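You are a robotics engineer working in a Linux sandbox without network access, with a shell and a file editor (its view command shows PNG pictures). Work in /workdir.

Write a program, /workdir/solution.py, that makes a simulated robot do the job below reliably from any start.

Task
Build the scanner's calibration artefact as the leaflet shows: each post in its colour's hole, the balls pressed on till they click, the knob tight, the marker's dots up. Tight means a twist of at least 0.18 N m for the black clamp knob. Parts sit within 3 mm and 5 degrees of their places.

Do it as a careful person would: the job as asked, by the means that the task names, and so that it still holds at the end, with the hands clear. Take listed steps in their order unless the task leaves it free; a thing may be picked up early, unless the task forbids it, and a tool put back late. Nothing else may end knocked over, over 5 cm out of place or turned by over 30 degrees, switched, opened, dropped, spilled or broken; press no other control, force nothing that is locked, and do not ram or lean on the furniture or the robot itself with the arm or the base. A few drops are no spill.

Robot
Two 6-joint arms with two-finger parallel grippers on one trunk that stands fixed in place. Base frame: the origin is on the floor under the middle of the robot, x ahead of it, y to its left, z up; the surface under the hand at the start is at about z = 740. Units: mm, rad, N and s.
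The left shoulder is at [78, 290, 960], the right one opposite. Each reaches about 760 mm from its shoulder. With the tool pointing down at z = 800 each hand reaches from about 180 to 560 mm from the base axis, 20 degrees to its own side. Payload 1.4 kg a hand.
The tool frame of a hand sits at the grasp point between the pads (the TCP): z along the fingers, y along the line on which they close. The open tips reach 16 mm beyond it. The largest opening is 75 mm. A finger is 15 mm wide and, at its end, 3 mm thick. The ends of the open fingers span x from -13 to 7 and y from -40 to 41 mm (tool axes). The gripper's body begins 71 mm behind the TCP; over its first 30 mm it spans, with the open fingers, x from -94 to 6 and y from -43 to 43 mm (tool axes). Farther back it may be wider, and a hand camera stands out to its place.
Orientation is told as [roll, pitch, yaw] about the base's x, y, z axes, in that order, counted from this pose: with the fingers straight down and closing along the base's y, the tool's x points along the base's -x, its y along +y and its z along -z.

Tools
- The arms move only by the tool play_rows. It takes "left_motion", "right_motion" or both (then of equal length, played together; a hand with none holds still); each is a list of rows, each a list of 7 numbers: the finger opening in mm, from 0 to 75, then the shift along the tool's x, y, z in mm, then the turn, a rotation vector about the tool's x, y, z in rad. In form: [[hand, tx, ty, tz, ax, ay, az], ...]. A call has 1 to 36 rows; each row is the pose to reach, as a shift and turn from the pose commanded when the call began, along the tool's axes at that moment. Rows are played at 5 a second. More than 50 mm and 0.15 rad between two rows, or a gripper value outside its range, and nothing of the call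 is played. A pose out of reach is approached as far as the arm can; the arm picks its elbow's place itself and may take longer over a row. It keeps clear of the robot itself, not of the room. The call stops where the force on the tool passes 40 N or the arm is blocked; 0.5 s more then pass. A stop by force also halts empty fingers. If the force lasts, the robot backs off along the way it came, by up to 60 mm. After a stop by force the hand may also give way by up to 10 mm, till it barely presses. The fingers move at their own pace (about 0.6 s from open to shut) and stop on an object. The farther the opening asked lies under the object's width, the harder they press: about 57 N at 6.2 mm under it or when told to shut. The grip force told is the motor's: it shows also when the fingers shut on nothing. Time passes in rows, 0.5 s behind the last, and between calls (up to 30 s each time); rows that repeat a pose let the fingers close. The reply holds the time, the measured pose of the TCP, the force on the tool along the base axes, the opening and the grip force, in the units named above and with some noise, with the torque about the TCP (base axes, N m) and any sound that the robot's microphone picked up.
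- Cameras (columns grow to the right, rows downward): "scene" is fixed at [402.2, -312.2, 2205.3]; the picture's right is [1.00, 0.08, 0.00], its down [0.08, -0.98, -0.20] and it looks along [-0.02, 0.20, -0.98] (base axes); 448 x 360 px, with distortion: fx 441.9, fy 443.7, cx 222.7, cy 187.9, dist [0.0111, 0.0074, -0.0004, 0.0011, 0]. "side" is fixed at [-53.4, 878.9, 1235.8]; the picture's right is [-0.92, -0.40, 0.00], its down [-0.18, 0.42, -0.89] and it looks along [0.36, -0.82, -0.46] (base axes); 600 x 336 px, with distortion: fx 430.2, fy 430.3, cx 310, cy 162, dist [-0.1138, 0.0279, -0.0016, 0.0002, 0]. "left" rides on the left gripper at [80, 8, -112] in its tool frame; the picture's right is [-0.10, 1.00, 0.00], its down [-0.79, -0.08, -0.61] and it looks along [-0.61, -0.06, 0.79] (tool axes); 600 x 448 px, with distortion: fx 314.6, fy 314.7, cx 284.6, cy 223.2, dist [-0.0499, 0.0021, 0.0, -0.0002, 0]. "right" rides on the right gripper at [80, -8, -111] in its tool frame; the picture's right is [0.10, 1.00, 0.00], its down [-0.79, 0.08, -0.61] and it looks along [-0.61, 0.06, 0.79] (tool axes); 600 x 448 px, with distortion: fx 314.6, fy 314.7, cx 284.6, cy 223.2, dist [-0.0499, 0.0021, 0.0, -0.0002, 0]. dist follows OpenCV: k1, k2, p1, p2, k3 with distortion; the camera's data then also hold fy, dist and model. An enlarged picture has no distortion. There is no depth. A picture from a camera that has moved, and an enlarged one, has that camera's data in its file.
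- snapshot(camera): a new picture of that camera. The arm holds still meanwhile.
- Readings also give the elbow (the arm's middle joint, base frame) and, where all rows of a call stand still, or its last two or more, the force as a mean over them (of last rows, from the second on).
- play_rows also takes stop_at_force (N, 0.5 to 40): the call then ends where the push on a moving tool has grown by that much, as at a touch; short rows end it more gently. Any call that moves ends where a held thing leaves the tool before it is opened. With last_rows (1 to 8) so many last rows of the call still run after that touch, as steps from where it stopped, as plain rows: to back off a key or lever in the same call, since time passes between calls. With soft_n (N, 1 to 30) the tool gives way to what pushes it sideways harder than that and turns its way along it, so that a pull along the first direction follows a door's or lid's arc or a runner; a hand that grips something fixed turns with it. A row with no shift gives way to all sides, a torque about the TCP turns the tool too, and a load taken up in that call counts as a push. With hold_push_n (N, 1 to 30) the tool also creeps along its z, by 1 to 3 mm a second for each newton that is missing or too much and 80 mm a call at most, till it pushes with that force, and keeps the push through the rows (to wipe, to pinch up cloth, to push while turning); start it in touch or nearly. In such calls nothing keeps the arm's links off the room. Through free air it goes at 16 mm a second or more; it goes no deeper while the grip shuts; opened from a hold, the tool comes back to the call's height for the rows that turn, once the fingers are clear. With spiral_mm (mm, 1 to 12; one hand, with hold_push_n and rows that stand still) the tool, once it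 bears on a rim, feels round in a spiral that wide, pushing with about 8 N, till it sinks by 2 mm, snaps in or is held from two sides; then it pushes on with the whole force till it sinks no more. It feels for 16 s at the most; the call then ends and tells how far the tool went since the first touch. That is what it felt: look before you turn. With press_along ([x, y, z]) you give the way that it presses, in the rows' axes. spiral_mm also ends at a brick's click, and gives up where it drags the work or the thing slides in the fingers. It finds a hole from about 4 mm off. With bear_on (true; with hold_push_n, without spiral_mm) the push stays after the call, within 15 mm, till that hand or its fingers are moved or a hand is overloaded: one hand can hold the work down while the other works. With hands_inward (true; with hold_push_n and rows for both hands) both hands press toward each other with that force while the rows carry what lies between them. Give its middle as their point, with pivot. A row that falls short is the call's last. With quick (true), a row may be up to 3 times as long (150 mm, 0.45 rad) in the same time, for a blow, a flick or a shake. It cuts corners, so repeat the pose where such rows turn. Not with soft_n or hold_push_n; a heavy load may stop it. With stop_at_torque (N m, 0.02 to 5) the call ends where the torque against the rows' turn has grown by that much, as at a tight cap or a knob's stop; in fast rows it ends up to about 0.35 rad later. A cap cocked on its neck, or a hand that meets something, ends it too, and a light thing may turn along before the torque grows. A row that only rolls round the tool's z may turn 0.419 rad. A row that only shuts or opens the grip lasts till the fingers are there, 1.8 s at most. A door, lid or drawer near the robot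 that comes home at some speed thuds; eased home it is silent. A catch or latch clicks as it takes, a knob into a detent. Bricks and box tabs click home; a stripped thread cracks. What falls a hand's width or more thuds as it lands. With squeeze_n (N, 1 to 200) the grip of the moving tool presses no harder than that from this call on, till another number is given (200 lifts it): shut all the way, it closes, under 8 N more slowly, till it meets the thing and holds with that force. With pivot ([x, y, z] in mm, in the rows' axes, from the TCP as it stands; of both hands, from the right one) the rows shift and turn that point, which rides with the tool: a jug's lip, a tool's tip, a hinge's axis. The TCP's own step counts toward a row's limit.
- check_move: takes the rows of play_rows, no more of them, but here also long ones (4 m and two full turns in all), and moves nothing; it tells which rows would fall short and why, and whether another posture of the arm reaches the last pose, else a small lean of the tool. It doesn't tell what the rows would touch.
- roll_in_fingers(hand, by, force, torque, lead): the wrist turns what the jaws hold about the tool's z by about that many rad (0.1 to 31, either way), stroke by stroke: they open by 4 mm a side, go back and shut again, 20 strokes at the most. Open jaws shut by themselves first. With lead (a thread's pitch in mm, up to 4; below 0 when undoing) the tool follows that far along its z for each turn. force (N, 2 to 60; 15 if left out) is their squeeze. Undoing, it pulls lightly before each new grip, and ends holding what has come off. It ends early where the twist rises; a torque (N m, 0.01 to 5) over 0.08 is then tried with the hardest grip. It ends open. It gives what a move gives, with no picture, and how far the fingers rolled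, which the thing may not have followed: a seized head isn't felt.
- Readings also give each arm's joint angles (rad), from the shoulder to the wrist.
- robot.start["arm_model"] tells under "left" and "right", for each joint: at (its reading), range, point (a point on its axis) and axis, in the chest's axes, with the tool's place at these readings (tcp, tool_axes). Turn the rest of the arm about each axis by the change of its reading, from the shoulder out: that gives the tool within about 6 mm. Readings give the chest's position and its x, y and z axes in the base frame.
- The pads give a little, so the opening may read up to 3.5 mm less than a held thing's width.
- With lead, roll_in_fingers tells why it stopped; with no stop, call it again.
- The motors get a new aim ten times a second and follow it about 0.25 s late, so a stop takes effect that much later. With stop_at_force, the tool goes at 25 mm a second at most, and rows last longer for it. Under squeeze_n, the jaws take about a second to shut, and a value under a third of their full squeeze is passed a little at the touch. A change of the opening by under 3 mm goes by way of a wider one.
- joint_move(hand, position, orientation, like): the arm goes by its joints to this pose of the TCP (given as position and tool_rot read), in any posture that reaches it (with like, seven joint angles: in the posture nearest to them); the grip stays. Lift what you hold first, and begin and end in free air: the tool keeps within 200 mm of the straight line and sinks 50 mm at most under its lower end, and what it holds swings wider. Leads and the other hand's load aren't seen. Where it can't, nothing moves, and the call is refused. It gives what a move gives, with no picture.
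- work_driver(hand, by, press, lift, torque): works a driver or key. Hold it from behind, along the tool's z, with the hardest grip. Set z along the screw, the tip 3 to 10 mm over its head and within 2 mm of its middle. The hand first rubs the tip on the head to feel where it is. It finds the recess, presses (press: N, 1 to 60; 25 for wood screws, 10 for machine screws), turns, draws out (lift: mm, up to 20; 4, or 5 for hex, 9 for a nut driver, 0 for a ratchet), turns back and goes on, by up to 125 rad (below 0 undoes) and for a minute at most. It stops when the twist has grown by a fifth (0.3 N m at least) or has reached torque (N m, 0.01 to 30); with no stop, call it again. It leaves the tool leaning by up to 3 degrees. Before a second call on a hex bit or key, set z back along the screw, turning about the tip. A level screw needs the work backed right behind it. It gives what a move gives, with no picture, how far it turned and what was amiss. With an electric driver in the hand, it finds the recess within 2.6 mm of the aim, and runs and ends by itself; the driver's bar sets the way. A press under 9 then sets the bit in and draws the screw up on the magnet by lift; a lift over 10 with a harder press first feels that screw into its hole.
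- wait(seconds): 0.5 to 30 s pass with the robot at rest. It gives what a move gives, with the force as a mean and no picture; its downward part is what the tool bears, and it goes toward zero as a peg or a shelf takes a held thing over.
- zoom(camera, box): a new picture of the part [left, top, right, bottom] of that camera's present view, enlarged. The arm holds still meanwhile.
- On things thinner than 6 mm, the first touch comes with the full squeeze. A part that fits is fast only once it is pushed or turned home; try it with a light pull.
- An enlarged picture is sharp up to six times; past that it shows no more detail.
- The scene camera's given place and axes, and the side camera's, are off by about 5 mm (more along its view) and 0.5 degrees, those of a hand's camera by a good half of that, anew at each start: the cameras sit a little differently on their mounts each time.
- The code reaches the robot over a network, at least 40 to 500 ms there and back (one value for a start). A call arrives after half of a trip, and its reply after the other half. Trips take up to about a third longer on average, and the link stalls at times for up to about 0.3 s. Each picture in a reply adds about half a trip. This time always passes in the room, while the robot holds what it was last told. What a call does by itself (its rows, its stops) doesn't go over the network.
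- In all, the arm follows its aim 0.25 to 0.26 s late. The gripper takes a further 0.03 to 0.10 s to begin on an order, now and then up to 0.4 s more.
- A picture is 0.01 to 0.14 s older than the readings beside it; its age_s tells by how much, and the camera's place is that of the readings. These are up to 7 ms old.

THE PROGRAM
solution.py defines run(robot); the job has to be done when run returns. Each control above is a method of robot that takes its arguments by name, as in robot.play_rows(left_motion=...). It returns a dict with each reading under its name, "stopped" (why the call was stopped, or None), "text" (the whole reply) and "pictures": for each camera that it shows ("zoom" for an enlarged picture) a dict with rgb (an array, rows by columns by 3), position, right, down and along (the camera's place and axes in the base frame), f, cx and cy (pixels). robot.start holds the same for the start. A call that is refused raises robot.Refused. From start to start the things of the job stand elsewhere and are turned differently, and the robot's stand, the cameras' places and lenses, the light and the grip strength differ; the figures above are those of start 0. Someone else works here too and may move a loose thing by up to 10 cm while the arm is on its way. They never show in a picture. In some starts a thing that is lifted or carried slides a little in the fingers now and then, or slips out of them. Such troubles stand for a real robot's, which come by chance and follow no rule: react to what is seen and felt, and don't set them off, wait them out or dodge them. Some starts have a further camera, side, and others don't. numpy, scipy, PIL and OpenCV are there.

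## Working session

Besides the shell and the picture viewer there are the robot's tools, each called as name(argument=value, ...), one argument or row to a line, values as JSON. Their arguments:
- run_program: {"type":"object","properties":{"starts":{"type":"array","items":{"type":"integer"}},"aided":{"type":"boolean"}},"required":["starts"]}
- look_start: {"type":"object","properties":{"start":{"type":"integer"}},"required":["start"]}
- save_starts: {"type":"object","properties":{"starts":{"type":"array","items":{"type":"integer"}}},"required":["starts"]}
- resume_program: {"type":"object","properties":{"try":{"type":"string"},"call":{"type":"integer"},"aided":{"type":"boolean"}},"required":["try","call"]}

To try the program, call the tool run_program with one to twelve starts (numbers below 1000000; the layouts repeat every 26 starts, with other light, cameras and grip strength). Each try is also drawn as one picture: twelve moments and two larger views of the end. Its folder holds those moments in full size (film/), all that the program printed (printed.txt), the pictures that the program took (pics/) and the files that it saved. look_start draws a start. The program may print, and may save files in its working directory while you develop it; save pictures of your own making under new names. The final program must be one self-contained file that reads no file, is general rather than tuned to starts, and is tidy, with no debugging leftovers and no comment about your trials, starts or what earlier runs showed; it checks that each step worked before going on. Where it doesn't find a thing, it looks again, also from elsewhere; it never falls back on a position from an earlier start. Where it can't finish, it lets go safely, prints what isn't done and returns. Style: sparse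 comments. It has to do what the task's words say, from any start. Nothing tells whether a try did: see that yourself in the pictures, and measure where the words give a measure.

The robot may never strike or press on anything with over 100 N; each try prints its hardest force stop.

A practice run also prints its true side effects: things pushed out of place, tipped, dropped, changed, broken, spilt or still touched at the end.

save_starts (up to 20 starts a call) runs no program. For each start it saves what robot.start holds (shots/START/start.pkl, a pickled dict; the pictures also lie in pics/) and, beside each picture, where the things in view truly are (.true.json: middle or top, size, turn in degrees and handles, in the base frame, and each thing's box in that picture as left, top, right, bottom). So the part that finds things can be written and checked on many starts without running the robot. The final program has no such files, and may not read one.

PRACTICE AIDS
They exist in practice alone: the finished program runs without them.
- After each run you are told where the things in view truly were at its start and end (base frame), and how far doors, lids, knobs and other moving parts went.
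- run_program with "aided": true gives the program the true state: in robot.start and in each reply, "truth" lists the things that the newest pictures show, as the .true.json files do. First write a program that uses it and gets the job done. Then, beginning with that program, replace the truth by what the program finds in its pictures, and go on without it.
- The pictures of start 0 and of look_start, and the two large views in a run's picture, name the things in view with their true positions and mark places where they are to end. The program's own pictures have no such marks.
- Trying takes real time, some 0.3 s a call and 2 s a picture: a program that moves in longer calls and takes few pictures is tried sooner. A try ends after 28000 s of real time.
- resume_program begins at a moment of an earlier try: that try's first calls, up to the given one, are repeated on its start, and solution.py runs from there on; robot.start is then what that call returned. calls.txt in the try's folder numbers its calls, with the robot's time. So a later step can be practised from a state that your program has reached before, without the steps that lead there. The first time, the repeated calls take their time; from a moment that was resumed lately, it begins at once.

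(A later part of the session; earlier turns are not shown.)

run_program(
  starts=[28,29,30,31,35,39,40,44,45,32,33,34],
  aided=true,
)

```text
start 28: the program ran to its end; ended at 2222 s after 1082 calls; force stops 0; side effects: none; picture: runs/029_start28/film.png
truly, at the start (base frame, mm): artefact base middle [464.0, 17.0, 775.0], turned -1.0 degrees; long post middle [482.0, 305.0, 796.0], turned -90.0 degrees; medium post middle [482.0, 380.0, 785.0], turned -90.0 degrees; short post middle [588.0, 198.0, 766.0], turned 112.0 degrees; medium post middle [482.0, 230.0, 785.0], turned -90.0 degrees; short post middle [453.0, 242.0, 774.0], turned 92.0 degrees; large step block middle [314.0, 250.0, 754.0], turned -164.0 degrees; medium step block middle [237.0, 377.0, 750.0], turned -84.0 degrees; small step block middle [287.0, -109.0, 746.0], turned -140.0 degrees; dot marker block middle [295.0, -374.0, 759.0], turned -100.0 degrees; reference ball middle [597.0, -202.0, 758.0], turned 138.0 degrees; reference ball middle [573.0, -134.0, 758.0], turned -105.0 degrees; reference ball middle [576.0, -275.0, 758.0], turned -6.0 degrees; reference ball middle [463.0, -99.0, 754.0], turned -26.0 degrees; reference ball middle [402.0, -332.0, 766.0], turned -38.0 degrees; black clamp knob middle [569.0, 305.0, 752.0], turned -32.0 degrees
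truly, at the end (base frame, mm): artefact base middle [464.0, 17.0, 775.0], turned -1.0 degrees; long post middle [373.0, 70.0, 797.0], turned -121.0 degrees; medium post middle [443.0, 69.0, 786.0], turned -136.0 degrees; short post middle [450.0, -35.0, 775.0], turned 80.0 degrees; medium post middle [371.0, -34.0, 786.0], turned -121.0 degrees; short post middle [407.0, 17.0, 775.0], turned 76.0 degrees; large step block middle [526.0, 55.0, 768.0], turned 179.0 degrees; medium step block middle [527.0, 55.0, 780.0], turned 179.0 degrees; small step block middle [526.0, 56.0, 792.0], turned -1.0 degrees; dot marker block middle [385.0, -137.0, 751.0], turned 30.0 degrees; reference ball middle [450.0, -35.0, 810.0], turned 153.0 degrees; reference ball middle [371.0, -34.0, 832.0], turned -76.0 degrees; reference ball middle [407.0, 18.0, 810.0], turned 37.0 degrees; reference ball middle [373.0, 70.0, 854.0], turned 70.0 degrees; reference ball middle [443.0, 69.0, 832.0], turned 5.0 degrees; black clamp knob middle [515.0, 56.0, 810.0], turned -91.0 degrees
0:62 1:42 2:30 3:261 4:FAILED(StepCap) 5:35 6:28 7:34 8:38 9:31 10:37 11:33 12:35 13:35 14:64 Not done: marker

start 29: the program ran to its end; ended at 2289 s after 943 calls; force stops 0; side effects: none; picture: runs/029_start29/film.png
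truly, at the start (base frame, mm): artefact base middle [425.0, -23.0, 775.0], turned -90.0 degrees; long post middle [441.0, 277.0, 796.0], turned -88.0 degrees; medium post middle [438.0, 352.0, 785.0], turned -88.0 degrees; short post middle [186.0, 206.0, 766.0], turned 76.0 degrees; medium post middle [444.0, 202.0, 785.0], turned -88.0 degrees; short post middle [590.0, 349.0, 766.0], turned 77.0 degrees; large step block middle [525.0, 273.0, 751.0], turned 20.0 degrees; medium step block middle [215.0, 74.0, 746.0], turned 151.0 degrees; small step block middle [289.0, -484.0, 746.0], turned 149.0 degrees; dot marker block middle [217.0, -104.0, 751.0], turned 169.0 degrees; reference ball middle [388.0, -250.0, 766.0], turned 174.0 degrees; reference ball middle [562.0, -432.0, 758.0], turned 8.0 degrees; reference ball middle [317.0, -241.0, 766.0], turned 73.0 degrees; reference ball middle [370.0, -166.0, 755.0], turned -44.0 degrees; reference ball middle [271.0, -18.0, 758.0], turned 175.0 degrees; black clamp knob middle [415.0, 460.0, 752.0], turned 38.0 degrees
truly, at the end (base frame, mm): artefact base middle [425.0, -23.0, 775.0], turned -90.0 degrees; long post middle [477.0, 69.0, 797.0], turned -118.0 degrees; medium post middle [373.0, 69.0, 786.0], turned -118.0 degrees; short post middle [373.0, -10.0, 775.0], turned 31.0 degrees; medium post middle [477.0, -1.0, 786.0], turned -103.0 degrees; short post middle [425.0, 34.0, 775.0], turned 49.0 degrees; large step block middle [465.0, -84.0, 768.0], turned -90.0 degrees; medium step block middle [465.0, -85.0, 780.0], turned -90.0 degrees; small step block middle [465.0, -84.0, 792.0], turned -90.0 degrees; dot marker block middle [385.0, -85.0, 773.0], turned 180.0 degrees; reference ball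 middle [373.0, 69.0, 832.0], turned -141.0 degrees; reference ball middle [426.0, 34.0, 810.0], turned 68.0 degrees; reference ball middle [477.0, -1.0, 832.0], turned 88.0 degrees; reference ball middle [478.0, 70.0, 854.0], turned 24.0 degrees; reference ball middle [373.0, -10.0, 810.0], turned -171.0 degrees; black clamp knob middle [465.0, -73.0, 810.0], turned -67.0 degrees
0:43 1:43 2:179 3:189 4:31 5:38 6:33 7:32 8:39 9:36 10:41 11:42 12:40 13:28 14:87 The artefact is built.

start 30: the program ran to its end; ended at 1751 s after 871 calls; force stops 0; side effects: none; picture: runs/029_start30/film.png
truly, at the start (base frame, mm): artefact base middle [480.0, -47.0, 775.0], turned -89.0 degrees; long post middle [494.0, 286.0, 796.0], turned -89.0 degrees; medium post middle [492.0, 361.0, 785.0], turned -89.0 degrees; short post middle [229.0, 191.0, 766.0], turned 177.0 degrees; medium post middle [496.0, 211.0, 785.0], turned -89.0 degrees; short post middle [509.0, 106.0, 766.0], turned -135.0 degrees; large step block middle [265.0, 363.0, 754.0], turned 104.0 degrees; medium step block middle [285.0, -10.0, 746.0], turned 85.0 degrees; small step block middle [248.0, -312.0, 753.0], turned 179.0 degrees; dot marker block middle [251.0, -139.0, 751.0], turned 7.0 degrees; reference ball middle [565.0, -266.0, 758.0], turned 76.0 degrees; reference ball middle [437.0, -285.0, 766.0], turned -25.0 degrees; reference ball middle [383.0, -335.0, 766.0], turned 0.0 degrees; reference ball middle [428.0, -419.0, 766.0], turned -105.0 degrees; reference ball middle [569.0, -448.0, 758.0], turned 51.0 degrees; black clamp knob middle [541.0, 216.0, 760.0], turned -100.0 degrees
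truly, at the end (base frame, mm): artefact base middle [480.0, -47.0, 775.0], turned -89.0 degrees; long post middle [530.0, 45.0, 797.0], turned -118.0 degrees; medium post middle [532.0, -24.0, 786.0], turned -133.0 degrees; short post middle [428.0, -36.0, 775.0], turned -137.0 degrees; medium post middle [426.0, 43.0, 786.0], turned -79.0 degrees; short post middle [479.0, 10.0, 775.0], turned -149.0 degrees; large step block middle [522.0, -109.0, 768.0], turned 91.0 degrees; medium step block middle [521.0, -109.0, 780.0], turned 91.0 degrees; small step block middle [521.0, -109.0, 792.0], turned 91.0 degrees; dot marker block middle [441.0, -110.0, 773.0], turned -89.0 degrees; reference ball middle [532.0, -24.0, 832.0], turned 108.0 degrees; reference ball middle [427.0, 44.0, 832.0], turned 37.0 degrees; reference ball middle [531.0, 45.0, 854.0], turned 26.0 degrees; reference ball middle [428.0, -37.0, 810.0], turned -58.0 degrees; reference ball middle [479.0, 10.0, 810.0], turned 98.0 degrees; black clamp knob middle [521.0, -97.0, 810.0], turned 141.0 degrees
0:76 1:39 2:38 3:235 4:36 5:52 6:40 7:30 8:33 9:34 10:42 11:32 12:33 13:65 14:35 The artefact is built.

start 31: the program ran to its end; ended at 1887 s after 846 calls; force stops 0; side effects: none; picture: runs/029_start31/film.png
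truly, at the start (base frame, mm): artefact base middle [426.0, 20.0, 775.0], turned -81.0 degrees; long post middle [482.0, 305.0, 796.0], turned -90.0 degrees; medium post middle [482.0, 380.0, 785.0], turned -90.0 degrees; short post middle [585.0, 174.0, 766.0], turned 163.0 degrees; medium post middle [482.0, 230.0, 785.0], turned -90.0 degrees; short post middle [631.0, 365.0, 766.0], turned 25.0 degrees; large step block middle [260.0, 198.0, 754.0], turned 152.0 degrees; medium step block middle [250.0, -130.0, 746.0], turned -81.0 degrees; small step block middle [501.0, -183.0, 754.0], turned -136.0 degrees; dot marker block middle [335.0, -486.0, 751.0], turned 22.0 degrees; reference ball middle [242.0, 89.0, 758.0], turned -33.0 degrees; reference ball middle [565.0, -76.0, 758.0], turned -104.0 degrees; reference ball middle [221.0, -266.0, 758.0], turned -145.0 degrees; reference ball middle [328.0, -152.0, 758.0], turned 97.0 degrees; reference ball middle [467.0, -299.0, 766.0], turned -26.0 degrees; black clamp knob middle [344.0, 472.0, 752.0], turned 62.0 degrees
truly, at the end (base frame, mm): artefact base middle [426.0, 20.0, 775.0], turned -81.0 degrees; long post middle [462.0, 120.0, 797.0], turned -112.0 degrees; medium post middle [473.0, 51.0, 786.0], turned -141.0 degrees; short post middle [417.0, 76.0, 775.0], turned 144.0 degrees; medium post middle [359.0, 102.0, 786.0], turned -126.0 degrees; short post middle [373.0, 23.0, 775.0], turned -11.0 degrees; large step block middle [475.0, -35.0, 768.0], turned 99.0 degrees; medium step block middle [475.0, -34.0, 780.0], turned -81.0 degrees; small step block middle [476.0, -34.0, 792.0], turned -81.0 degrees; dot marker block middle [396.0, -47.0, 773.0], turned 99.0 degrees; reference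 ball middle [474.0, 51.0, 832.0], turned 21.0 degrees; reference ball middle [417.0, 76.0, 810.0], turned -79.0 degrees; reference ball middle [359.0, 103.0, 832.0], turned 119.0 degrees; reference ball middle [461.0, 120.0, 854.0], turned 156.0 degrees; reference ball middle [373.0, 24.0, 810.0], turned 28.0 degrees; black clamp knob middle [474.0, -22.0, 810.0], turned -34.0 degrees
0:46 1:38 2:79 3:185 4:37 5:35 6:31 7:33 8:30 9:34 10:38 11:35 12:89 13:35 14:58 The artefact is built.

start 35: the program ran to its end; ended at 2032 s after 971 calls; force stops 0; side effects: none; picture: runs/029_start35/film.png
truly, at the start (base frame, mm): artefact base middle [551.0, 61.0, 775.0], turned -97.0 degrees; long post middle [552.0, 339.0, 796.0], turned -92.0 degrees; medium post middle [555.0, 414.0, 785.0], turned -92.0 degrees; short post middle [479.0, 246.0, 774.0], turned 71.0 degrees; medium post middle [550.0, 265.0, 785.0], turned -92.0 degrees; short post middle [444.0, 229.0, 774.0], turned -144.0 degrees; large step block middle [350.0, 238.0, 754.0], turned 79.0 degrees; medium step block middle [470.0, 550.0, 746.0], turned -11.0 degrees; small step block middle [372.0, -86.0, 746.0], turned -40.0 degrees; dot marker block middle [546.0, -431.0, 751.0], turned 36.0 degrees; reference ball middle [566.0, -226.0, 766.0], turned -147.0 degrees; reference ball middle [368.0, -220.0, 766.0], turned -81.0 degrees; reference ball middle [661.0, -357.0, 758.0], turned 163.0 degrees; reference ball middle [494.0, -100.0, 758.0], turned 97.0 degrees; reference ball middle [314.0, -466.0, 754.0], turned -27.0 degrees; black clamp knob middle [299.0, 36.0, 752.0], turned 19.0 degrees
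truly, at the end (base frame, mm): artefact base middle [551.0, 61.0, 775.0], turned -97.0 degrees; long post middle [614.0, 146.0, 797.0], turned -100.0 degrees; medium post middle [605.0, 76.0, 786.0], turned -130.0 degrees; short post middle [558.0, 118.0, 775.0], turned 49.0 degrees; medium post middle [510.0, 158.0, 786.0], turned -102.0 degrees; short post middle [501.0, 79.0, 775.0], turned -167.0 degrees; large step block middle [583.0, -6.0, 768.0], turned 83.0 degrees; medium step block middle [584.0, -5.0, 780.0], turned 83.0 degrees; small step block middle [583.0, -6.0, 792.0], turned 85.0 degrees; dot marker block middle [504.0, 3.0, 773.0], turned 83.0 degrees; reference ball middle [605.0, 75.0, 832.0], turned -109.0 degrees; reference ball middle [501.0, 78.0, 810.0], turned -58.0 degrees; reference ball middle [510.0, 158.0, 832.0], turned -159.0 degrees; reference ball middle [558.0, 118.0, 810.0], turned 119.0 degrees; reference ball middle [614.0, 146.0, 854.0], turned -21.0 degrees; black clamp knob middle [585.0, 6.0, 810.0], turned 8.0 degrees
0:53 1:99 2:48 3:282 4:38 5:35 6:35 7:42 8:38 9:57 10:33 11:40 12:30 13:32 14:66 The artefact is built.

start 39: the program ran to its end; ended at 1711 s after 824 calls; force stops 0; side effects: none; picture: runs/029_start39/film.png
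truly, at the start (base frame, mm): artefact base middle [461.0, 25.0, 775.0], turned -76.0 degrees; long post middle [484.0, 307.0, 796.0], turned -89.0 degrees; medium post middle [482.0, 382.0, 785.0], turned -89.0 degrees; short post middle [426.0, 410.0, 774.0], turned 119.0 degrees; medium post middle [486.0, 232.0, 785.0], turned -89.0 degrees; short post middle [469.0, 340.0, 774.0], turned -112.0 degrees; large step block middle [556.0, 444.0, 751.0], turned 165.0 degrees; medium step block middle [324.0, 399.0, 754.0], turned -19.0 degrees; small step block middle [338.0, -349.0, 754.0], turned -61.0 degrees; dot marker block middle [269.0, -58.0, 751.0], turned -16.0 degrees; reference ball middle [294.0, -129.0, 758.0], turned 73.0 degrees; reference ball middle [447.0, -418.0, 766.0], turned -151.0 degrees; reference ball middle [417.0, -148.0, 758.0], turned -127.0 degrees; reference ball middle [604.0, -190.0, 758.0], turned -30.0 degrees; reference ball middle [534.0, -393.0, 766.0], turned 124.0 degrees; black clamp knob middle [399.0, 354.0, 760.0], turned 130.0 degrees
truly, at the end (base frame, mm): artefact base middle [461.0, 25.0, 775.0], turned -76.0 degrees; long post middle [489.0, 127.0, 797.0], turned -104.0 degrees; medium post middle [506.0, 60.0, 786.0], turned -135.0 degrees; short post middle [447.0, 81.0, 775.0], turned 73.0 degrees; medium post middle [388.0, 102.0, 786.0], turned -105.0 degrees; short post middle [408.0, 24.0, 775.0], turned -84.0 degrees; large step block middle [515.0, -25.0, 768.0], turned 105.0 degrees; medium step block middle [515.0, -25.0, 780.0], turned -75.0 degrees; small step block middle [516.0, -25.0, 792.0], turned 105.0 degrees; dot marker block middle [437.0, -45.0, 773.0], turned 14.0 degrees; reference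 ball middle [447.0, 81.0, 810.0], turned 102.0 degrees; reference ball middle [408.0, 24.0, 810.0], turned -91.0 degrees; reference ball middle [506.0, 59.0, 832.0], turned -112.0 degrees; reference ball middle [489.0, 127.0, 854.0], turned -1.0 degrees; reference ball middle [388.0, 102.0, 832.0], turned -176.0 degrees; black clamp knob middle [512.0, -13.0, 810.0], turned -11.0 degrees
0:48 1:61 2:74 3:215 4:33 5:36 6:38 7:33 8:32 9:34 10:36 11:36 12:39 13:37 14:32 The artefact is built.

start 40: the program ran to its end; ended at 2089 s after 857 calls; force stops 0; side effects: none; picture: runs/029_start40/film.png
truly, at the start (base frame, mm): artefact base middle [507.0, -66.0, 775.0], turned -97.0 degrees; long post middle [532.0, 205.0, 796.0], turned -90.0 degrees; medium post middle [532.0, 280.0, 785.0], turned -90.0 degrees; short post middle [649.0, 6.0, 766.0], turned -24.0 degrees; medium post middle [532.0, 130.0, 785.0], turned -90.0 degrees; short post middle [419.0, 380.0, 748.0], turned -1.0 degrees; large step block middle [340.0, 337.0, 753.0], turned 55.0 degrees; medium step block middle [347.0, 12.0, 746.0], turned 153.0 degrees; small step block middle [553.0, -367.0, 754.0], turned 77.0 degrees; dot marker block middle [314.0, -177.0, 751.0], turned 59.0 degrees; reference ball middle [544.0, -469.0, 766.0], turned 93.0 degrees; reference ball middle [446.0, -487.0, 766.0], turned -106.0 degrees; reference ball middle [594.0, -249.0, 758.0], turned -16.0 degrees; reference ball middle [640.0, -53.0, 758.0], turned 158.0 degrees; reference ball middle [451.0, -321.0, 766.0], turned 62.0 degrees; black clamp knob middle [524.0, 356.0, 752.0], turned 135.0 degrees
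truly, at the end (base frame, mm): artefact base middle [507.0, -66.0, 775.0], turned -97.0 degrees; long post middle [569.0, 19.0, 797.0], turned -112.0 degrees; medium post middle [561.0, -51.0, 786.0], turned -128.0 degrees; short post middle [513.0, -10.0, 775.0], turned -30.0 degrees; medium post middle [466.0, 31.0, 786.0], turned -112.0 degrees; short post middle [457.0, -48.0, 775.0], turned -72.0 degrees; large step block middle [539.0, -133.0, 768.0], turned 83.0 degrees; medium step block middle [540.0, -133.0, 780.0], turned -97.0 degrees; small step block middle [539.0, -132.0, 792.0], turned 84.0 degrees; dot marker block middle [459.0, -124.0, 773.0], turned -7.0 degrees; reference ball middle [456.0, -48.0, 810.0], turned 146.0 degrees; reference ball middle [561.0, -51.0, 832.0], turned -52.0 degrees; reference ball middle [466.0, 31.0, 832.0], turned 9.0 degrees; reference ball middle [569.0, 19.0, 854.0], turned 167.0 degrees; reference ball middle [513.0, -10.0, 810.0], turned 101.0 degrees; black clamp knob middle [541.0, -121.0, 810.0], turned 26.0 degrees
0:73 1:30 2:34 3:226 4:32 5:47 6:56 7:52 8:34 9:40 10:43 11:34 12:38 13:37 14:38 The artefact is built.

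start 44: the program ran to its end; ended at 1759 s after 765 calls; force stops 0; side effects: none; picture: runs/029_start44/film.png
truly, at the start (base frame, mm): artefact base middle [337.0, 50.0, 775.0], turned 180.0 degrees; long post middle [478.0, 304.0, 796.0], turned -88.0 degrees; medium post middle [475.0, 379.0, 785.0], turned -88.0 degrees; short post middle [577.0, 303.0, 766.0], turned -41.0 degrees; medium post middle [481.0, 229.0, 785.0], turned -88.0 degrees; short post middle [514.0, 479.0, 748.0], turned -180.0 degrees; large step block middle [306.0, 451.0, 751.0], turned 31.0 degrees; medium step block middle [560.0, 210.0, 751.0], turned 176.0 degrees; small step block middle [344.0, -87.0, 746.0], turned -83.0 degrees; dot marker block middle [323.0, -191.0, 758.0], turned 4.0 degrees; reference ball middle [268.0, -115.0, 758.0], turned -146.0 degrees; reference ball middle [228.0, -305.0, 758.0], turned -159.0 degrees; reference ball middle [464.0, -388.0, 766.0], turned -70.0 degrees; reference ball middle [301.0, -290.0, 766.0], turned 61.0 degrees; reference ball middle [577.0, -53.0, 758.0], turned 144.0 degrees; black clamp knob middle [518.0, 304.0, 760.0], turned 13.0 degrees
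truly, at the end (base frame, mm): artefact base middle [337.0, 50.0, 775.0], turned 180.0 degrees; long post middle [429.0, -2.0, 797.0], turned -131.0 degrees; medium post middle [359.0, -2.0, 786.0], turned -147.0 degrees; short post middle [394.0, 50.0, 775.0], turned -71.0 degrees; medium post middle [429.0, 102.0, 786.0], turned -104.0 degrees; short post middle [349.0, 102.0, 775.0], turned 124.0 degrees; large step block middle [275.0, 10.0, 768.0], turned 0.0 degrees; medium step block middle [275.0, 10.0, 780.0], turned 180.0 degrees; small step block middle [275.0, 10.0, 792.0], turned 0.0 degrees; dot marker block middle [275.0, 90.0, 773.0], turned 0.0 degrees; reference ball middle [349.0, 102.0, 810.0], turned -116.0 degrees; reference ball middle [429.0, -2.0, 854.0], turned 157.0 degrees; reference ball middle [395.0, 50.0, 810.0], turned -10.0 degrees; reference ball middle [429.0, 102.0, 832.0], turned 151.0 degrees; reference ball middle [359.0, -2.0, 832.0], turned 160.0 degrees; black clamp knob middle [287.0, 10.0, 810.0], turned -73.0 degrees
0:39 1:42 2:33 3:175 4:29 5:38 6:67 7:37 8:32 9:31 10:39 11:37 12:41 13:42 14:37 The artefact is built.

start 45: the program ran to its end; ended at 2062 s after 904 calls; force stops 0; side effects: none; picture: runs/029_start45/film.png
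truly, at the start (base frame, mm): artefact base middle [531.0, -6.0, 775.0], turned 93.0 degrees; long post middle [543.0, 312.0, 796.0], turned -91.0 degrees; medium post middle [545.0, 387.0, 785.0], turned -91.0 degrees; short post middle [592.0, 325.0, 774.0], turned -42.0 degrees; medium post middle [542.0, 237.0, 785.0], turned -91.0 degrees; short post middle [304.0, 28.0, 766.0], turned -160.0 degrees; large step block middle [351.0, 468.0, 751.0], turned 141.0 degrees; medium step block middle [271.0, 307.0, 746.0], turned 90.0 degrees; small step block middle [377.0, -491.0, 746.0], turned 158.0 degrees; dot marker block middle [566.0, -394.0, 759.0], turned -15.0 degrees; reference ball middle [434.0, -206.0, 766.0], turned 24.0 degrees; reference ball middle [322.0, -142.0, 758.0], turned 172.0 degrees; reference ball middle [342.0, -302.0, 766.0], turned 87.0 degrees; reference ball middle [669.0, -237.0, 758.0], turned -88.0 degrees; reference ball middle [389.0, -118.0, 758.0], turned 102.0 degrees; black clamp knob middle [442.0, 308.0, 760.0], turned -126.0 degrees
truly, at the end (base frame, mm): artefact base middle [531.0, -6.0, 775.0], turned 93.0 degrees; long post middle [484.0, -101.0, 797.0], turned -132.0 degrees; medium post middle [589.0, -95.0, 786.0], turned -173.0 degrees; short post middle [584.0, -15.0, 775.0], turned -10.0 degrees; medium post middle [481.0, -31.0, 786.0], turned -118.0 degrees; short post middle [534.0, -63.0, 775.0], turned 174.0 degrees; large step block middle [488.0, 54.0, 768.0], turned 93.0 degrees; medium step block middle [274.0, 307.0, 762.0], turned 90.0 degrees; small step block middle [377.0, -491.0, 746.0], turned 158.0 degrees; dot marker block middle [350.0, 136.0, 751.0], turned 60.0 degrees; reference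 ball middle [434.0, -206.0, 766.0], turned 24.0 degrees; reference ball middle [583.0, -15.0, 810.0], turned 161.0 degrees; reference ball middle [534.0, -63.0, 810.0], turned 105.0 degrees; reference ball middle [669.0, -237.0, 758.0], turned -88.0 degrees; reference ball middle [389.0, -118.0, 758.0], turned 102.0 degrees; black clamp knob middle [442.0, 308.0, 760.0], turned -126.0 degrees
0:42 1:FAILED(StepCap) 4:FAILED(StepCap) 5:34 6:46 7:38 8:53 9:41 10:42 11:30 CAPPED after 8

start 32: the program ran to its end; ended at 2317 s after 1002 calls; force stops 0; side effects: ca post0 is still touched; picture: runs/029_start32/film.png
truly, at the start (base frame, mm): artefact base middle [486.0, -35.0, 775.0], turned 90.0 degrees; long post middle [482.0, 255.0, 796.0], turned -90.0 degrees; medium post middle [482.0, 330.0, 785.0], turned -90.0 degrees; short post middle [374.0, 84.0, 766.0], turned -45.0 degrees; medium post middle [482.0, 180.0, 785.0], turned -90.0 degrees; short post middle [398.0, 183.0, 774.0], turned 54.0 degrees; large step block middle [281.0, 43.0, 746.0], turned 19.0 degrees; medium step block middle [379.0, 461.0, 746.0], turned -56.0 degrees; small step block middle [284.0, -305.0, 754.0], turned 29.0 degrees; dot marker block middle [282.0, -103.0, 751.0], turned -75.0 degrees; reference ball middle [572.0, -459.0, 758.0], turned 151.0 degrees; reference ball middle [588.0, -269.0, 758.0], turned -99.0 degrees; reference ball middle [535.0, -209.0, 758.0], turned -148.0 degrees; reference ball middle [442.0, -518.0, 758.0], turned 46.0 degrees; reference ball middle [283.0, -513.0, 758.0], turned 101.0 degrees; black clamp knob middle [584.0, 175.0, 752.0], turned 110.0 degrees
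truly, at the end (base frame, mm): artefact base middle [486.0, -35.0, 775.0], turned 90.0 degrees; long post middle [433.0, -126.0, 797.0], turned -136.0 degrees; medium post middle [539.0, -127.0, 786.0], turned -135.0 degrees; short post middle [487.0, -92.0, 775.0], turned -60.0 degrees; medium post middle [434.0, -57.0, 786.0], turned -125.0 degrees; short post middle [538.0, -47.0, 775.0], turned 23.0 degrees; large step block middle [446.0, 26.0, 768.0], turned -90.0 degrees; medium step block middle [446.0, 26.0, 780.0], turned -90.0 degrees; small step block middle [446.0, 26.0, 792.0], turned 91.0 degrees; dot marker block middle [298.0, -105.0, 751.0], turned -60.0 degrees; reference ball middle [572.0, -459.0, 758.0], turned 151.0 degrees; reference ball middle [588.0, -269.0, 758.0], turned -99.0 degrees; reference ball middle [535.0, -209.0, 758.0], turned -148.0 degrees; reference ball middle [442.0, -518.0, 758.0], turned 46.0 degrees; reference ball middle [283.0, -513.0, 758.0], turned 101.0 degrees; black clamp knob middle [446.0, 15.0, 810.0], turned 56.0 degrees
0:148 1:29 2:46 3:196 4:FAILED(StepCap) 5:37 6:58 7:91 8:32 CAPPED after 8

start 33: the program ran to its end; ended at 1886 s after 975 calls; force stops 0; side effects: none; picture: runs/029_start33/film.png
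truly, at the start (base frame, mm): artefact base middle [319.0, 81.0, 775.0], turned 179.0 degrees; long post middle [452.0, 420.0, 796.0], turned -86.0 degrees; medium post middle [446.0, 495.0, 785.0], turned -86.0 degrees; short post middle [218.0, 216.0, 766.0], turned -117.0 degrees; medium post middle [458.0, 346.0, 785.0], turned -86.0 degrees; short post middle [270.0, 220.0, 766.0], turned 178.0 degrees; large step block middle [220.0, 455.0, 753.0], turned -127.0 degrees; medium step block middle [471.0, 221.0, 746.0], turned -104.0 degrees; small step block middle [434.0, -73.0, 752.0], turned -94.0 degrees; dot marker block middle [262.0, -371.0, 751.0], turned 4.0 degrees; reference ball middle [214.0, -34.0, 758.0], turned 88.0 degrees; reference ball middle [552.0, -65.0, 758.0], turned 81.0 degrees; reference ball middle [327.0, -175.0, 766.0], turned -43.0 degrees; reference ball middle [529.0, -163.0, 758.0], turned -70.0 degrees; reference ball middle [376.0, -297.0, 766.0], turned -58.0 degrees; black clamp knob middle [376.0, 299.0, 760.0], turned 24.0 degrees
truly, at the end (base frame, mm): artefact base middle [319.0, 81.0, 775.0], turned 179.0 degrees; long post middle [410.0, 27.0, 797.0], turned -133.0 degrees; medium post middle [340.0, 28.0, 786.0], turned -162.0 degrees; short post middle [339.0, 199.0, 748.0], turned 61.0 degrees; medium post middle [412.0, 131.0, 786.0], turned -120.0 degrees; short post middle [376.0, 79.0, 775.0], turned -156.0 degrees; large step block middle [257.0, 43.0, 768.0], turned 179.0 degrees; medium step block middle [256.0, 43.0, 780.0], turned 178.0 degrees; small step block middle [256.0, 43.0, 792.0], turned -2.0 degrees; dot marker block middle [258.0, 122.0, 773.0], turned 179.0 degrees; reference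 ball middle [214.0, -34.0, 758.0], turned 88.0 degrees; reference ball middle [412.0, 131.0, 832.0], turned 108.0 degrees; reference ball middle [376.0, 79.0, 810.0], turned -14.0 degrees; reference ball middle [410.0, 26.0, 854.0], turned -43.0 degrees; reference ball middle [340.0, 28.0, 832.0], turned 2.0 degrees; black clamp knob middle [268.0, 42.0, 810.0], turned -68.0 degrees
0:49 1:35 2:33 3:183 4:56 5:34 6:FAILED(StepCap) 7:37 8:35 9:66 10:36 12:31 13:37 14:35 Not done: red post, ball

start 34: the program ran to its end; ended at 1950 s after 807 calls; force stops 0; side effects: none; picture: runs/029_start34/film.png
truly, at the start (base frame, mm): artefact base middle [313.0, 44.0, 775.0], turned -4.0 degrees; long post middle [456.0, 320.0, 796.0], turned -87.0 degrees; medium post middle [453.0, 395.0, 785.0], turned -87.0 degrees; short post middle [382.0, 166.0, 766.0], turned -46.0 degrees; medium post middle [460.0, 245.0, 785.0], turned -87.0 degrees; short post middle [220.0, 165.0, 766.0], turned -177.0 degrees; large step block middle [236.0, 373.0, 754.0], turned -169.0 degrees; medium step block middle [350.0, 489.0, 746.0], turned 171.0 degrees; small step block middle [302.0, -102.0, 746.0], turned 4.0 degrees; dot marker block middle [508.0, -216.0, 756.0], turned 160.0 degrees; reference ball middle [206.0, -150.0, 758.0], turned -147.0 degrees; reference ball middle [536.0, -281.0, 758.0], turned -55.0 degrees; reference ball middle [258.0, -475.0, 758.0], turned -178.0 degrees; reference ball middle [340.0, -307.0, 766.0], turned -103.0 degrees; reference ball middle [211.0, -263.0, 766.0], turned -39.0 degrees; black clamp knob middle [542.0, 47.0, 752.0], turned 89.0 degrees
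truly, at the end (base frame, mm): artefact base middle [313.0, 44.0, 775.0], turned -4.0 degrees; long post middle [224.0, 101.0, 797.0], turned -121.0 degrees; medium post middle [294.0, 97.0, 786.0], turned -136.0 degrees; short post middle [256.0, 47.0, 775.0], turned -96.0 degrees; medium post middle [218.0, -2.0, 786.0], turned -104.0 degrees; short post middle [297.0, -8.0, 775.0], turned 120.0 degrees; large step block middle [377.0, 79.0, 768.0], turned 175.0 degrees; medium step block middle [377.0, 79.0, 780.0], turned 176.0 degrees; small step block middle [377.0, 79.0, 792.0], turned -4.0 degrees; dot marker block middle [372.0, 0.0, 773.0], turned -94.0 degrees; reference ball middle [224.0, 102.0, 854.0], turned 149.0 degrees; reference ball middle [298.0, -8.0, 810.0], turned 2.0 degrees; reference ball middle [295.0, 96.0, 832.0], turned -45.0 degrees; reference ball middle [257.0, 47.0, 810.0], turned -32.0 degrees; reference ball middle [218.0, -2.0, 832.0], turned 31.0 degrees; black clamp knob middle [365.0, 80.0, 810.0], turned -88.0 degrees
0:53 1:36 2:34 3:193 4:64 5:43 6:35 7:39 8:36 9:49 10:38 11:34 12:33 13:35 14:41 The artefact is built.
```

```bash
cd /workdir; cp -r src bak/src_029; cat nt.sh; for s in 28 29 30 31 32 33 34 35 39 40 44 45; do echo "== $s"; grep -E "TROUBLE|FAILED|SHORT|SYNC|ADRIFT|QDIFF|stopped" runs/029_start$s/notes.txt | cut -c1-150 | head -24; done
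```

```text
#!/bin/sh
# nt.sh RUN FROM TO [grep -v pattern]
awk -F'[][]' -v a=$2 -v b=$3 '$2>=a && $2<=b' runs/$1/notes.txt | grep -v "${4:-SAVED}" | sed 's/  */ /g; s/\[ /[/g; s/ \]/]/g' | cut -c1-${W:-130}
== 28
[30] SYNC MOVED [-0.02 -0.32  0.6   0.07 -0.02 -0.2 ]
[44] SYNC MOVED [-0.01  0.24 -0.79 -0.04 -0.02  0.17]
[439] SYNC MOVED [-0.05 -0.31 -0.82  0.47  0.31 -0.04]
[661] TROUBLE Trouble('the marker does not go in') [([528.0, -23.0, 791.0], -1.0, 1)]
[696] FAILED 4 StepCap()
[708] SYNC MOVED [-0.19  0.63 -1.2  -0.53 -0.45 -0.29]
[876] SYNC MOVED [-0.2   0.   -0.95  0.32 -0.18 -0.25]
[1059] ADRIFT [ 0.1  -1.9   2.24 -0.    0.43  0.98]
== 29
[26] SYNC MOVED [-0.09 -0.65  0.97  0.06 -0.   -0.19]
[40] SYNC MOVED [-0.09  0.12 -0.64  0.04  0.01 -0.07]
[83] SYNC MOVED [-0.34  0.13 -0.93  0.1  -0.04 -0.42]
[525] SYNC MOVED [-0.08  0.59 -0.03  0.12 -0.36 -0.07]
[703] SYNC MOVED [-0.38  0.72  0.05  0.31 -0.04 -0.51]
[742] ADRIFT [-0.9  -0.16  1.37  0.6   0.4   0.58]
== 30
[27] ADRIFT [-0.1  -1.57  2.07 -1.45  0.81  0.96]
[32] ADRIFT [-0.98 -0.18 -0.87  0.52 -0.81 -1.17]
[35] SYNC MOVED [-0.1  -0.33  0.71 -0.07 -0.1  -0.19]
[75] ADRIFT [ 0.96  0.28 -0.52  0.14  1.01 -0.37]
[92] ADRIFT [ 0.1   1.05 -3.44  1.85 -0.57 -0.85]
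[173] ADRIFT [ 0.58  0.89  0.34 -0.26 -1.64  1.36]
[202] SYNC MOVED [-0.24 -0.57  0.71  0.43 -0.11  0.37]
[255] SYNC MOVED [-0.14 -0.37  0.66  0.12 -0.07  0.19]
[256] ADRIFT [ 0.91  0.24 -0.31 -0.2   0.8  -0.29]
[473] SYNC MOVED [-0.31 -0.67  0.8   0.36 -0.11  0.38]
[535] ADRIFT [ 0.24  2.29 -2.48  1.53  0.69  0.48]
[660] ADRIFT [-0.51 -0.4   0.44  1.65  0.7   0.48]
[662] ADRIFT [-1.03 -0.28  1.2   0.35 -0.    0.29]
[664] SYNC MOVED [-0.27 -0.73  0.65  0.23 -0.42  0.3 ]
[683] ADRIFT [-0.23 -2.59  2.16 -1.31  0.76  0.34]
[772] TROUBLE Lost('the ball is not where it was') [([532.0, -24.0, 832.0], 108.0, 0), ([437.0, -285.0, 766.0], -25.0, 0), ([402.0, -249.0, 766.0], -5
== 31
[27] SYNC MOVED [-0.09 -0.44  0.77 -0.16  0.05 -0.09]
[41] ADRIFT [-0.48  2.17 -2.68  1.85 -0.97 -0.11]
[42] SYNC MOVED [ 0.08  0.29 -1.15  0.73  0.12  0.02]
[51] ADRIFT [ 0.06 -2.49  1.73 -1.69 -0.01  1.1 ]
[87] SYNC MOVED [-0.28 -0.53  0.8   0.16 -0.31  0.09]
[125] SYNC MOVED [-0.14 -0.33  0.66  0.18 -0.12  0.23]
[204] SYNC MOVED [-0.26 -0.49  0.74  0.25 -0.1   0.27]
[242] SYNC MOVED [-0.28 -0.31  0.66  0.14 -0.07  0.12]
[390] ADRIFT [-1.01  1.22 -0.17 -1.23  0.11 -1.16]
[426] SYNC MOVED [-0.29 -0.77  0.74  0.25 -0.23  0.5 ]
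[589] SYNC MOVED [-0.32 -0.8   0.81  0.4  -0.44  0.53]
[662] SYNC MOVED [ 0.03 -0.53  0.72  0.16 -0.21  0.26]
[677] TROUBLE Trouble('the fingers missed the ball') [([242.0, 89.0, 758.0], -33.0, 0), ([417.0, 76.0, 810.0], -79.0, 0), ([221.0, -266.0, 758.0], -14
[686] TROUBLE Lost('the ball is not where it was') [([242.0, 89.0, 758.0], -33.0, 0), ([417.0, 76.0, 810.0], -79.0, 0), ([221.0, -266.0, 758.0], -145.
[751] SYNC MOVED [-0.32 -0.6   0.78  0.34 -0.01  0.39]
[795] ADRIFT [ 0.27 -2.46  1.5  -1.72  0.81 -0.75]
[806] SYNC MOVED [-0.28 -0.46  0.69  0.25 -0.08  0.2 ]
== 32
[26] SYNC MOVED [-0.06 -0.33  0.7   0.03 -0.21  0.24]
[217] SYNC MOVED [-0.35  0.19 -0.9   0.39 -0.04  0.54]
[230] ADRIFT [ 0.01  2.29 -2.05  1.19 -0.62 -0.89]
[261] ADRIFT [-0.98 -0.31  0.88  0.72  0.79  0.21]
[264] SYNC MOVED [-0.33 -0.2   0.7   0.09 -0.08  0.12]
[459] SYNC MOVED [-0.31 -0.01  0.52  0.42 -0.18  0.63]
[466] TROUBLE Lost('the marker is not where it was') [([290.0, -189.0, 751.0], -75.0, 0)]
[485] ADRIFT [-0.08  0.9   0.74 -1.68 -0.73 -0.34]
[517]    reply play_rows stopped in row 18 (left hand): the held thing left the tool; the commanded pose is now the measured one
[517] TROUBLE Trouble('stopped in row 18 (left hand): the held thing left the tool; the commanded pose is now the measured one') [([512.0, -21.0, 777.
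[520] TROUBLE Lost('the marker has slipped out') [([512.0, -21.0, 777.0], -32.0, 8)]
[536] ADRIFT [ 0.99 -0.13 -0.1  -0.01  0.27 -0.31]
[686] TROUBLE Trouble('the marker is far from its place') [([546.0, 15.0, 861.0], 0.0, 9)]
[716] FAILED 4 StepCap()
[722] SYNC MOVED [-0.26 -0.48  0.76  0.13 -0.2   0.37]
[817] ADRIFT [-1.54 -0.58  0.96  1.32 -0.19 -0.25]
[820] SYNC MOVED [-0.1  -0.15  0.81  0.2  -0.17 -0.13]
[843] TROUBLE Trouble('the yellow post is far from its place') [([482.0, 330.0, 785.0], -90.0, 0), ([448.0, -68.0, 857.0], -124.0, 7)]
[855] TROUBLE Trouble('the yellow post is far from its place') [([482.0, 330.0, 785.0], -90.0, 0), ([451.0, -72.0, 879.0], -124.0, 6)]
[919] ADRIFT [ 0.    2.02 -2.08  1.38  0.48  0.57]
[930]    reply play_rows stopped in row 5 (left hand): the arm was blocked; the commanded pose is now the measured one
== 33
[27] SYNC MOVED [-0.01 -0.33  0.65 -0.03 -0.06 -0.25]
[41] SYNC MOVED [-0.13  0.06 -0.62  0.05 -0.06 -0.  ]
[56] TROUBLE Trouble('the grey block is far from its place') [([264.0, 36.0, 839.0], 179.0, 15)]
[59] ADRIFT [-0.4   1.61 -1.75  1.6  -1.65 -0.88]
[341] SYNC MOVED [-0.21 -0.7   0.38  0.61  0.03  0.38]
[397] SYNC MOVED [-0.1  -0.08  0.59  0.1   0.   -0.11]
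[429] ADRIFT [-1.35 -0.    1.08 -0.22  0.23 -0.32]
[447] TROUBLE Trouble('the red post is far from its place') [([336.0, 130.0, 800.0], -150.0, 2), ([376.0, 80.0, 775.0], -155.0, 0)]
[673] TROUBLE Trouble('the red post does not go in') [([343.0, 133.0, 819.0], -109.0, 29), ([376.0, 80.0, 775.0], -155.0, 0)]
[686] SYNC MOVED [-0.22 -0.56  0.72  0.64 -0.21 -0.03]
[688] FAILED 6 StepCap()
[834] SYNC MOVED [-0.21 -0.64  0.85  0.36 -0.16  0.01]
[903] ADRIFT [-0.42  2.35 -1.99  1.57 -0.97 -0.79]
== 34
[25] ADRIFT [-1.11 -0.38 -0.72  0.65 -0.6  -1.51]
[28] SYNC MOVED [-0.11 -0.36  0.78  0.09 -0.11 -0.21]
[54] ADRIFT [-0.06  1.8  -2.08  1.93 -0.74  0.68]
[358] SYNC MOVED [-0.03 -0.53 -0.02  0.45  0.02  0.67]
[365] TROUBLE Lost('the marker is not where it was') [([602.0, -214.0, 751.0], -180.0, 0)]
[624] SYNC MOVED [-0.15 -0.42  0.69  0.42 -0.04  0.26]
[764] SYNC MOVED [-0.27 -0.62  0.05  0.4  -0.31  0.13]
== 35
[26] SYNC MOVED [-0.15 -0.5   0.88 -0.2  -0.13 -0.13]
[28] ADRIFT [ 0.13  2.62 -2.86  0.7   0.9   0.63]
[41] ADRIFT [-0.71 -2.04  1.2  -1.32 -1.46  0.55]
[50] ADRIFT [ 0.12  1.39 -1.17  0.22 -1.81 -0.83]
[94] SYNC MOVED [-0.13  0.33  0.59  0.22 -0.05 -0.34]
[132] ADRIFT [-0.29 -1.06  0.99 -1.35 -1.96  0.78]
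[191] ADRIFT [ 0.6  -1.49  1.27 -0.73  1.37 -0.79]
[194] ADRIFT [ 0.53  1.38  0.72 -0.62  1.37  0.72]
[203] ADRIFT [-0.43  2.15 -2.15 -0.4  -1.88 -0.97]
[204] SYNC MOVED [ 0.04  0.25 -0.74  0.06 -0.18 -0.07]
[241] SYNC MOVED [-0.22  0.38  0.72  0.27 -0.12 -0.39]
[661]    reply play_rows stopped in row 5 (left hand): the arm was blocked; the commanded pose is now the measured one
[709] ADRIFT [-0.04 -1.86  2.02 -1.41 -0.57 -0.63]
[756]    reply play_rows stopped in row 5 (left hand): the arm was blocked; the commanded pose is now the measured one
[854] ADRIFT [ 0.13  2.61 -3.    1.96 -0.73 -0.85]
[920] ADRIFT [ 0.13  1.35  0.62 -1.83 -0.91  0.82]
[931] SYNC MOVED [-0.03  0.42  0.6   0.17  0.01 -0.14]
== 39
[24] SYNC MOVED [-0.08 -0.26  0.72  0.1  -0.05  0.08]
[95] ADRIFT [-0.28  2.29 -2.33  1.26  0.25  0.55]
[96] SYNC MOVED [ 0.05  0.13 -0.64  0.48 -0.06 -0.07]
[147] SYNC MOVED [-0.23  0.29 -0.99  0.27  0.01 -0.33]
[160] ADRIFT [ 0.39  2.12 -1.93  1.3  -1.58 -0.75]
[221] SYNC MOVED [-0.28 -0.06  0.71  0.23 -0.03  0.24]
[255] SYNC MOVED [-0.14  0.03  0.69  0.01  0.01 -0.04]
[469] SYNC MOVED [-0.19 -0.07  0.81  0.47 -0.26 -0.02]
[678] SYNC MOVED [-0.27  0.42  0.77  0.5  -0.14 -0.39]
[714] SYNC MOVED [-0.03 -0.06  0.58  0.15  0.    0.06]
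[753] SYNC MOVED [-0.31 -0.08  0.59  0.13  0.   -0.13]
[805] ADRIFT [-0.13  2.6  -2.69  1.79  0.67  0.66]
== 40
[27] SYNC MOVED [-0.12 -0.31  0.6   0.09 -0.13 -0.19]
[41] SYNC MOVED [-0.12 -0.1   0.58  0.03 -0.1  -0.03]
[64] SYNC MOVED [ 0.   -0.35  0.58  0.06 -0.03  0.19]
[178] SYNC MOVED [-0.14 -0.41  0.75  0.32 -0.4  -0.42]
[228] SYNC MOVED [-0.16 -0.47  0.78  0.12 -0.1   0.12]
[436] SYNC MOVED [-0.15 -0.56  0.96  0.38 -0.58 -0.25]
[471]    reply play_rows stopped in row 5 (left hand): the arm was blocked; the commanded pose is now the measured one
[502] SYNC MOVED [-0.26 -0.39  0.59  0.11 -0.13  0.04]
[539] SYNC MOVED [-0.2  -0.23  0.57  0.18 -0.07  0.02]
[579]    reply play_rows stopped in row 5 (left hand): the arm was blocked; the commanded pose is now the measured one
[665] SYNC MOVED [-0.2  -0.42  0.74  0.09 -0.11  0.19]
== 44
[420] SYNC MOVED [-0.27  0.3  -0.98  0.73 -0.08 -0.17]
[433] ADRIFT [ 0.47 -1.63  0.97 -1.75 -0.99 -0.93]
[455]    reply play_rows stopped in row 5 (right hand): the arm was blocked; the commanded pose is now the measured one
[467] SYNC MOVED [-0.04 -0.6   0.84  0.04 -0.06  0.13]
[512] ADRIFT [ 0.03 -1.83  2.2  -1.69  0.22  0.88]
[606] SYNC MOVED [-0.16 -0.39  0.75  0.09 -0.01  0.19]
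[607] ADRIFT [ 0.95  0.51 -0.54  0.13  0.61 -0.35]
[662] ADRIFT [ 0.53 -1.09  1.32 -1.99  0.84  0.85]
[699] ADRIFT [ 0.07  2.08 -2.16  0.39 -0.72 -0.91]
[728] ADRIFT [-1.    0.28  1.03 -0.36 -0.49 -1.29]
== 45
[27] SYNC MOVED [-0.13 -0.26  0.61  0.2  -0.    0.17]
[29] ADRIFT [-0.07  0.79  3.01 -1.34  0.45  0.43]
[30] SYNC MOVED [-0.11  0.73 -1.44  0.82 -0.17 -0.11]
[89] TROUBLE Trouble('the fingers missed the orange block') [([272.0, 307.0, 762.0], 90.0, 90)]
[98] TROUBLE Lost('the orange block is not where it was') [([274.0, 307.0, 762.0], 90.0, 90)]
[136] SYNC MOVED [-0.06  0.31 -0.88 -0.1  -0.02 -0.35]
[155] TROUBLE Lost('the orange block is not where it was') [([274.0, 307.0, 762.0], 90.0, 90)]
[181] SYNC MOVED [-0.18  0.12 -0.7   0.05  0.01 -0.01]
[193] SYNC MOVED [-0.23  0.38 -0.76  0.02 -0.02 -0.09]
[212] TROUBLE Lost('the orange block is not where it was') [([274.0, 307.0, 762.0], 90.0, 90)]
[238] SYNC MOVED [-0.15  0.1  -0.61  0.01 -0.   -0.06]
[250] SYNC MOVED [-0.07  0.36 -0.96 -0.12  0.01 -0.12]
[269] TROUBLE Lost('the orange block is not where it was') [([274.0, 307.0, 762.0], 90.0, 90)]
[295] SYNC MOVED [-0.12  0.13 -0.72  0.07 -0.01  0.09]
[307] SYNC MOVED [ 0.08  0.2  -0.96 -0.11  0.01 -0.02]
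[326] TROUBLE Lost('the orange block is not where it was') [([274.0, 307.0, 762.0], 90.0, 90)]
[341] FAILED 1 StepCap()
[342] SYNC MOVED [ 0.03  0.23 -0.95 -0.01 -0.04  0.03]
[355] ADRIFT [ 0.16  0.36  1.9  -1.79 -0.18 -0.42]
[365] SYNC MOVED [-0.34  0.24 -0.98  0.13 -0.21 -0.26]
[367] ADRIFT [ 0.29  0.92  1.4  -1.72  0.68 -0.9 ]
[378] ADRIFT [-0.48  1.73 -2.34 -0.24  0.89  1.12]
[579] TROUBLE Trouble('the marker does not go in') [([569.0, 56.0, 789.0], 93.0, 1)]
[601] FAILED 4 StepCap()
```

```bash
cd /workdir; W=150 ./nt.sh 029_start28 428 540 "SAVED\|base \|SYNC"
```

```text
[430] stroke 14.32 2368.27 0.35 1 
[431] stroke 28.65 2382.59 0.40 2 
[435] sight knob 0.41 [-3.26 -1.01 -1.13] [-0.08 1.24 -0.01]
[436] PLACED 0.41 [-0.65 -0.01 0.46 -0.34 1.07 0.]
[436] STEP 4 marker 23.10 min
[436] plan marker 1.00 7.38 right True (array([304., -371., 759.]), 23)
[442] CREPT [-0.06 -0.96 -0.71]
[442] sight marker 0.59 [-2.35 -7.61 -0.81] [-0.35 -0.62 -0.2]
[442] dots 23.731066 109.50932 True
[442] level -0.89 8.43 True
[446] CREPT [0.36 -1.01 0.24]
[446] sight marker 0.46 [0.36 0.28 1.02] [0.28 0.05 0.02]
[446] around [-0.43 -0.45 2.45 0.27 -0.28 0.14] 480
[448] shut 43.30 [0.14 0.26 0.59 0.36 -0.03 0.12]
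[450] CREPT [0.3 -1.01 0.39]
[450] held 0.51 [0.56 -0.39 0.27 -0.44 0.2 0.56]
[453] held 0.49 [0.37 0.01 0.32 -0.07 0.42 0.02]
[454] aim [-2.35 -6.47 -23.41] [0. 2.63 0. -0.59 1.25 -0.16] 1.19
[458] held 0.49 [-0.08 -0.01 -0.02 -0.01 0.07 -0.01]
[459] aim [-5.35 -3.54 -18.29] [0. 1.96 0. 0.07 -0.01 -0.16] 1.26
[461] held 0.46 [-0.01 -0.03 -0.03 0.02 -0.06 -0.04]
[462] aim [-4.11 -2.87 -14.01] [0. 1.51 0. 0.03 0.01 -0.24] 1.22
[463] pecked [0.06 0.01 -0.98]
[465] sink -0.06 6.94 1
[467] sink -0.27 6.73 2
[468] held 0.45 [-0.24 0.05 -0.2 0.03 -0.29 0.16]
[469] IN PLACE? [-0.34 -0.58 6.62 0.6 0.71 -0.01] False
[469] touch -0.38 0.52 -1.20
[471] held 0.46 [0.04 0.01 0.01 0.03 -0.04 -0.01]
[472] aim [-0.4 -0.68 -1.] [0. 0.11 0. 0.07 0.1 -0.06] 1.00
[480] held 0.47 [0.3 -0.04 0.22 0.01 0.21 -0.06]
[481] aim [-2.86 -3.91 -13.23] [0. 1.45 0. -0.05 0.51 -0.1] 1.17
[483] pecked [0.55 0.13 0.33]
[485] sink 1.01 8.01 1
[487] sink 0.92 7.92 2
[488] held 0.44 [-0.39 0.04 -0.27 0.01 -0.19 0.04]
[489] IN PLACE? [-0.44 -0.15 6.67 0.8 0.7 -0.08] False
[489] touch -0.33 0.51 -1.20
[491] held 0.47 [0.31 -0.05 0.23 -0.02 0.23 -0.14]
[492] aim [-1.68 -2.05 -10.09] [0. 1.13 0. -0.29 0.19 -0.29] 1.50
[495] held 0.46 [0.23 0.05 0.1 -0.01 0.05 -0.01]
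[496] aim [-10.93 -4.21 -31.88] [0. 3.31 0. 0.45 -0.73 -0.29] 0.55
[501] held 0.47 [-0.21 -0.03 -0.08 -0.01 -0. 0.01]
[502] aim [-4.99 -1.48 -15.74] [0. 1.68 0. -0.07 -0.47 -0.26] 0.60
[504] pecked [0.48 0.04 -1.79]
[506] sink -1.40 5.60 1
[508] sink -1.10 5.90 2
[509] held 0.43 [-0.2 0.04 -0.19 0.14 -0.38 0.14]
[510] IN PLACE? [-0.07 -0.93 6. -0.6 -1.01 0.09] False
[510] touch -1.00 0.54 -1.20
[512] held 0.47 [0.28 0. 0.23 -0.05 0.31 -0.15]
[513] aim [-4.71 -3.2 -13.14] [0. 1.39 0. 0.28 0.06 -0.03] 1.10
[517] pecked [-0.75 0.11 -0.43]
[519] sink 0.22 7.22 1
[521] sink 1.50 8.50 2
[522] held 0.43 [-0.34 -0.02 -0.23 -0.01 -0.22 0.08]
[523] IN PLACE? [0.35 -0.8 7.41 -0.65 -1.13 0.1] False
[523] touch 0.42 0.54 -1.20
[525] held 0.47 [0.31 0.05 0.24 0.11 0.29 -0.16]
[526] aim [-1.64 -1.24 -9.39] [0. 1.05 0. -0.3 0.05 -0.02] 0.97
[530] pecked [-0.13 0.46 -0.31]
[532] sink 0.38 7.38 1
[534] sink 0.08 7.08 2
[535] held 0.41 [-0.01 -0.03 -0.12 -0.04 -0.36 0.1]
[536] IN PLACE? [0.73 -0.99 6.07 -0.67 -1.24 -0.07] False
[536] touch -0.93 0.54 -1.20
[538] held 0.46 [0.06 -0.02 0.11 -0.06 0.31 -0.08]
[539] aim [-3.97 -4.85 -16.25] [0. 1.75 0. 0.06 0.56 -0.29] 0.75
```

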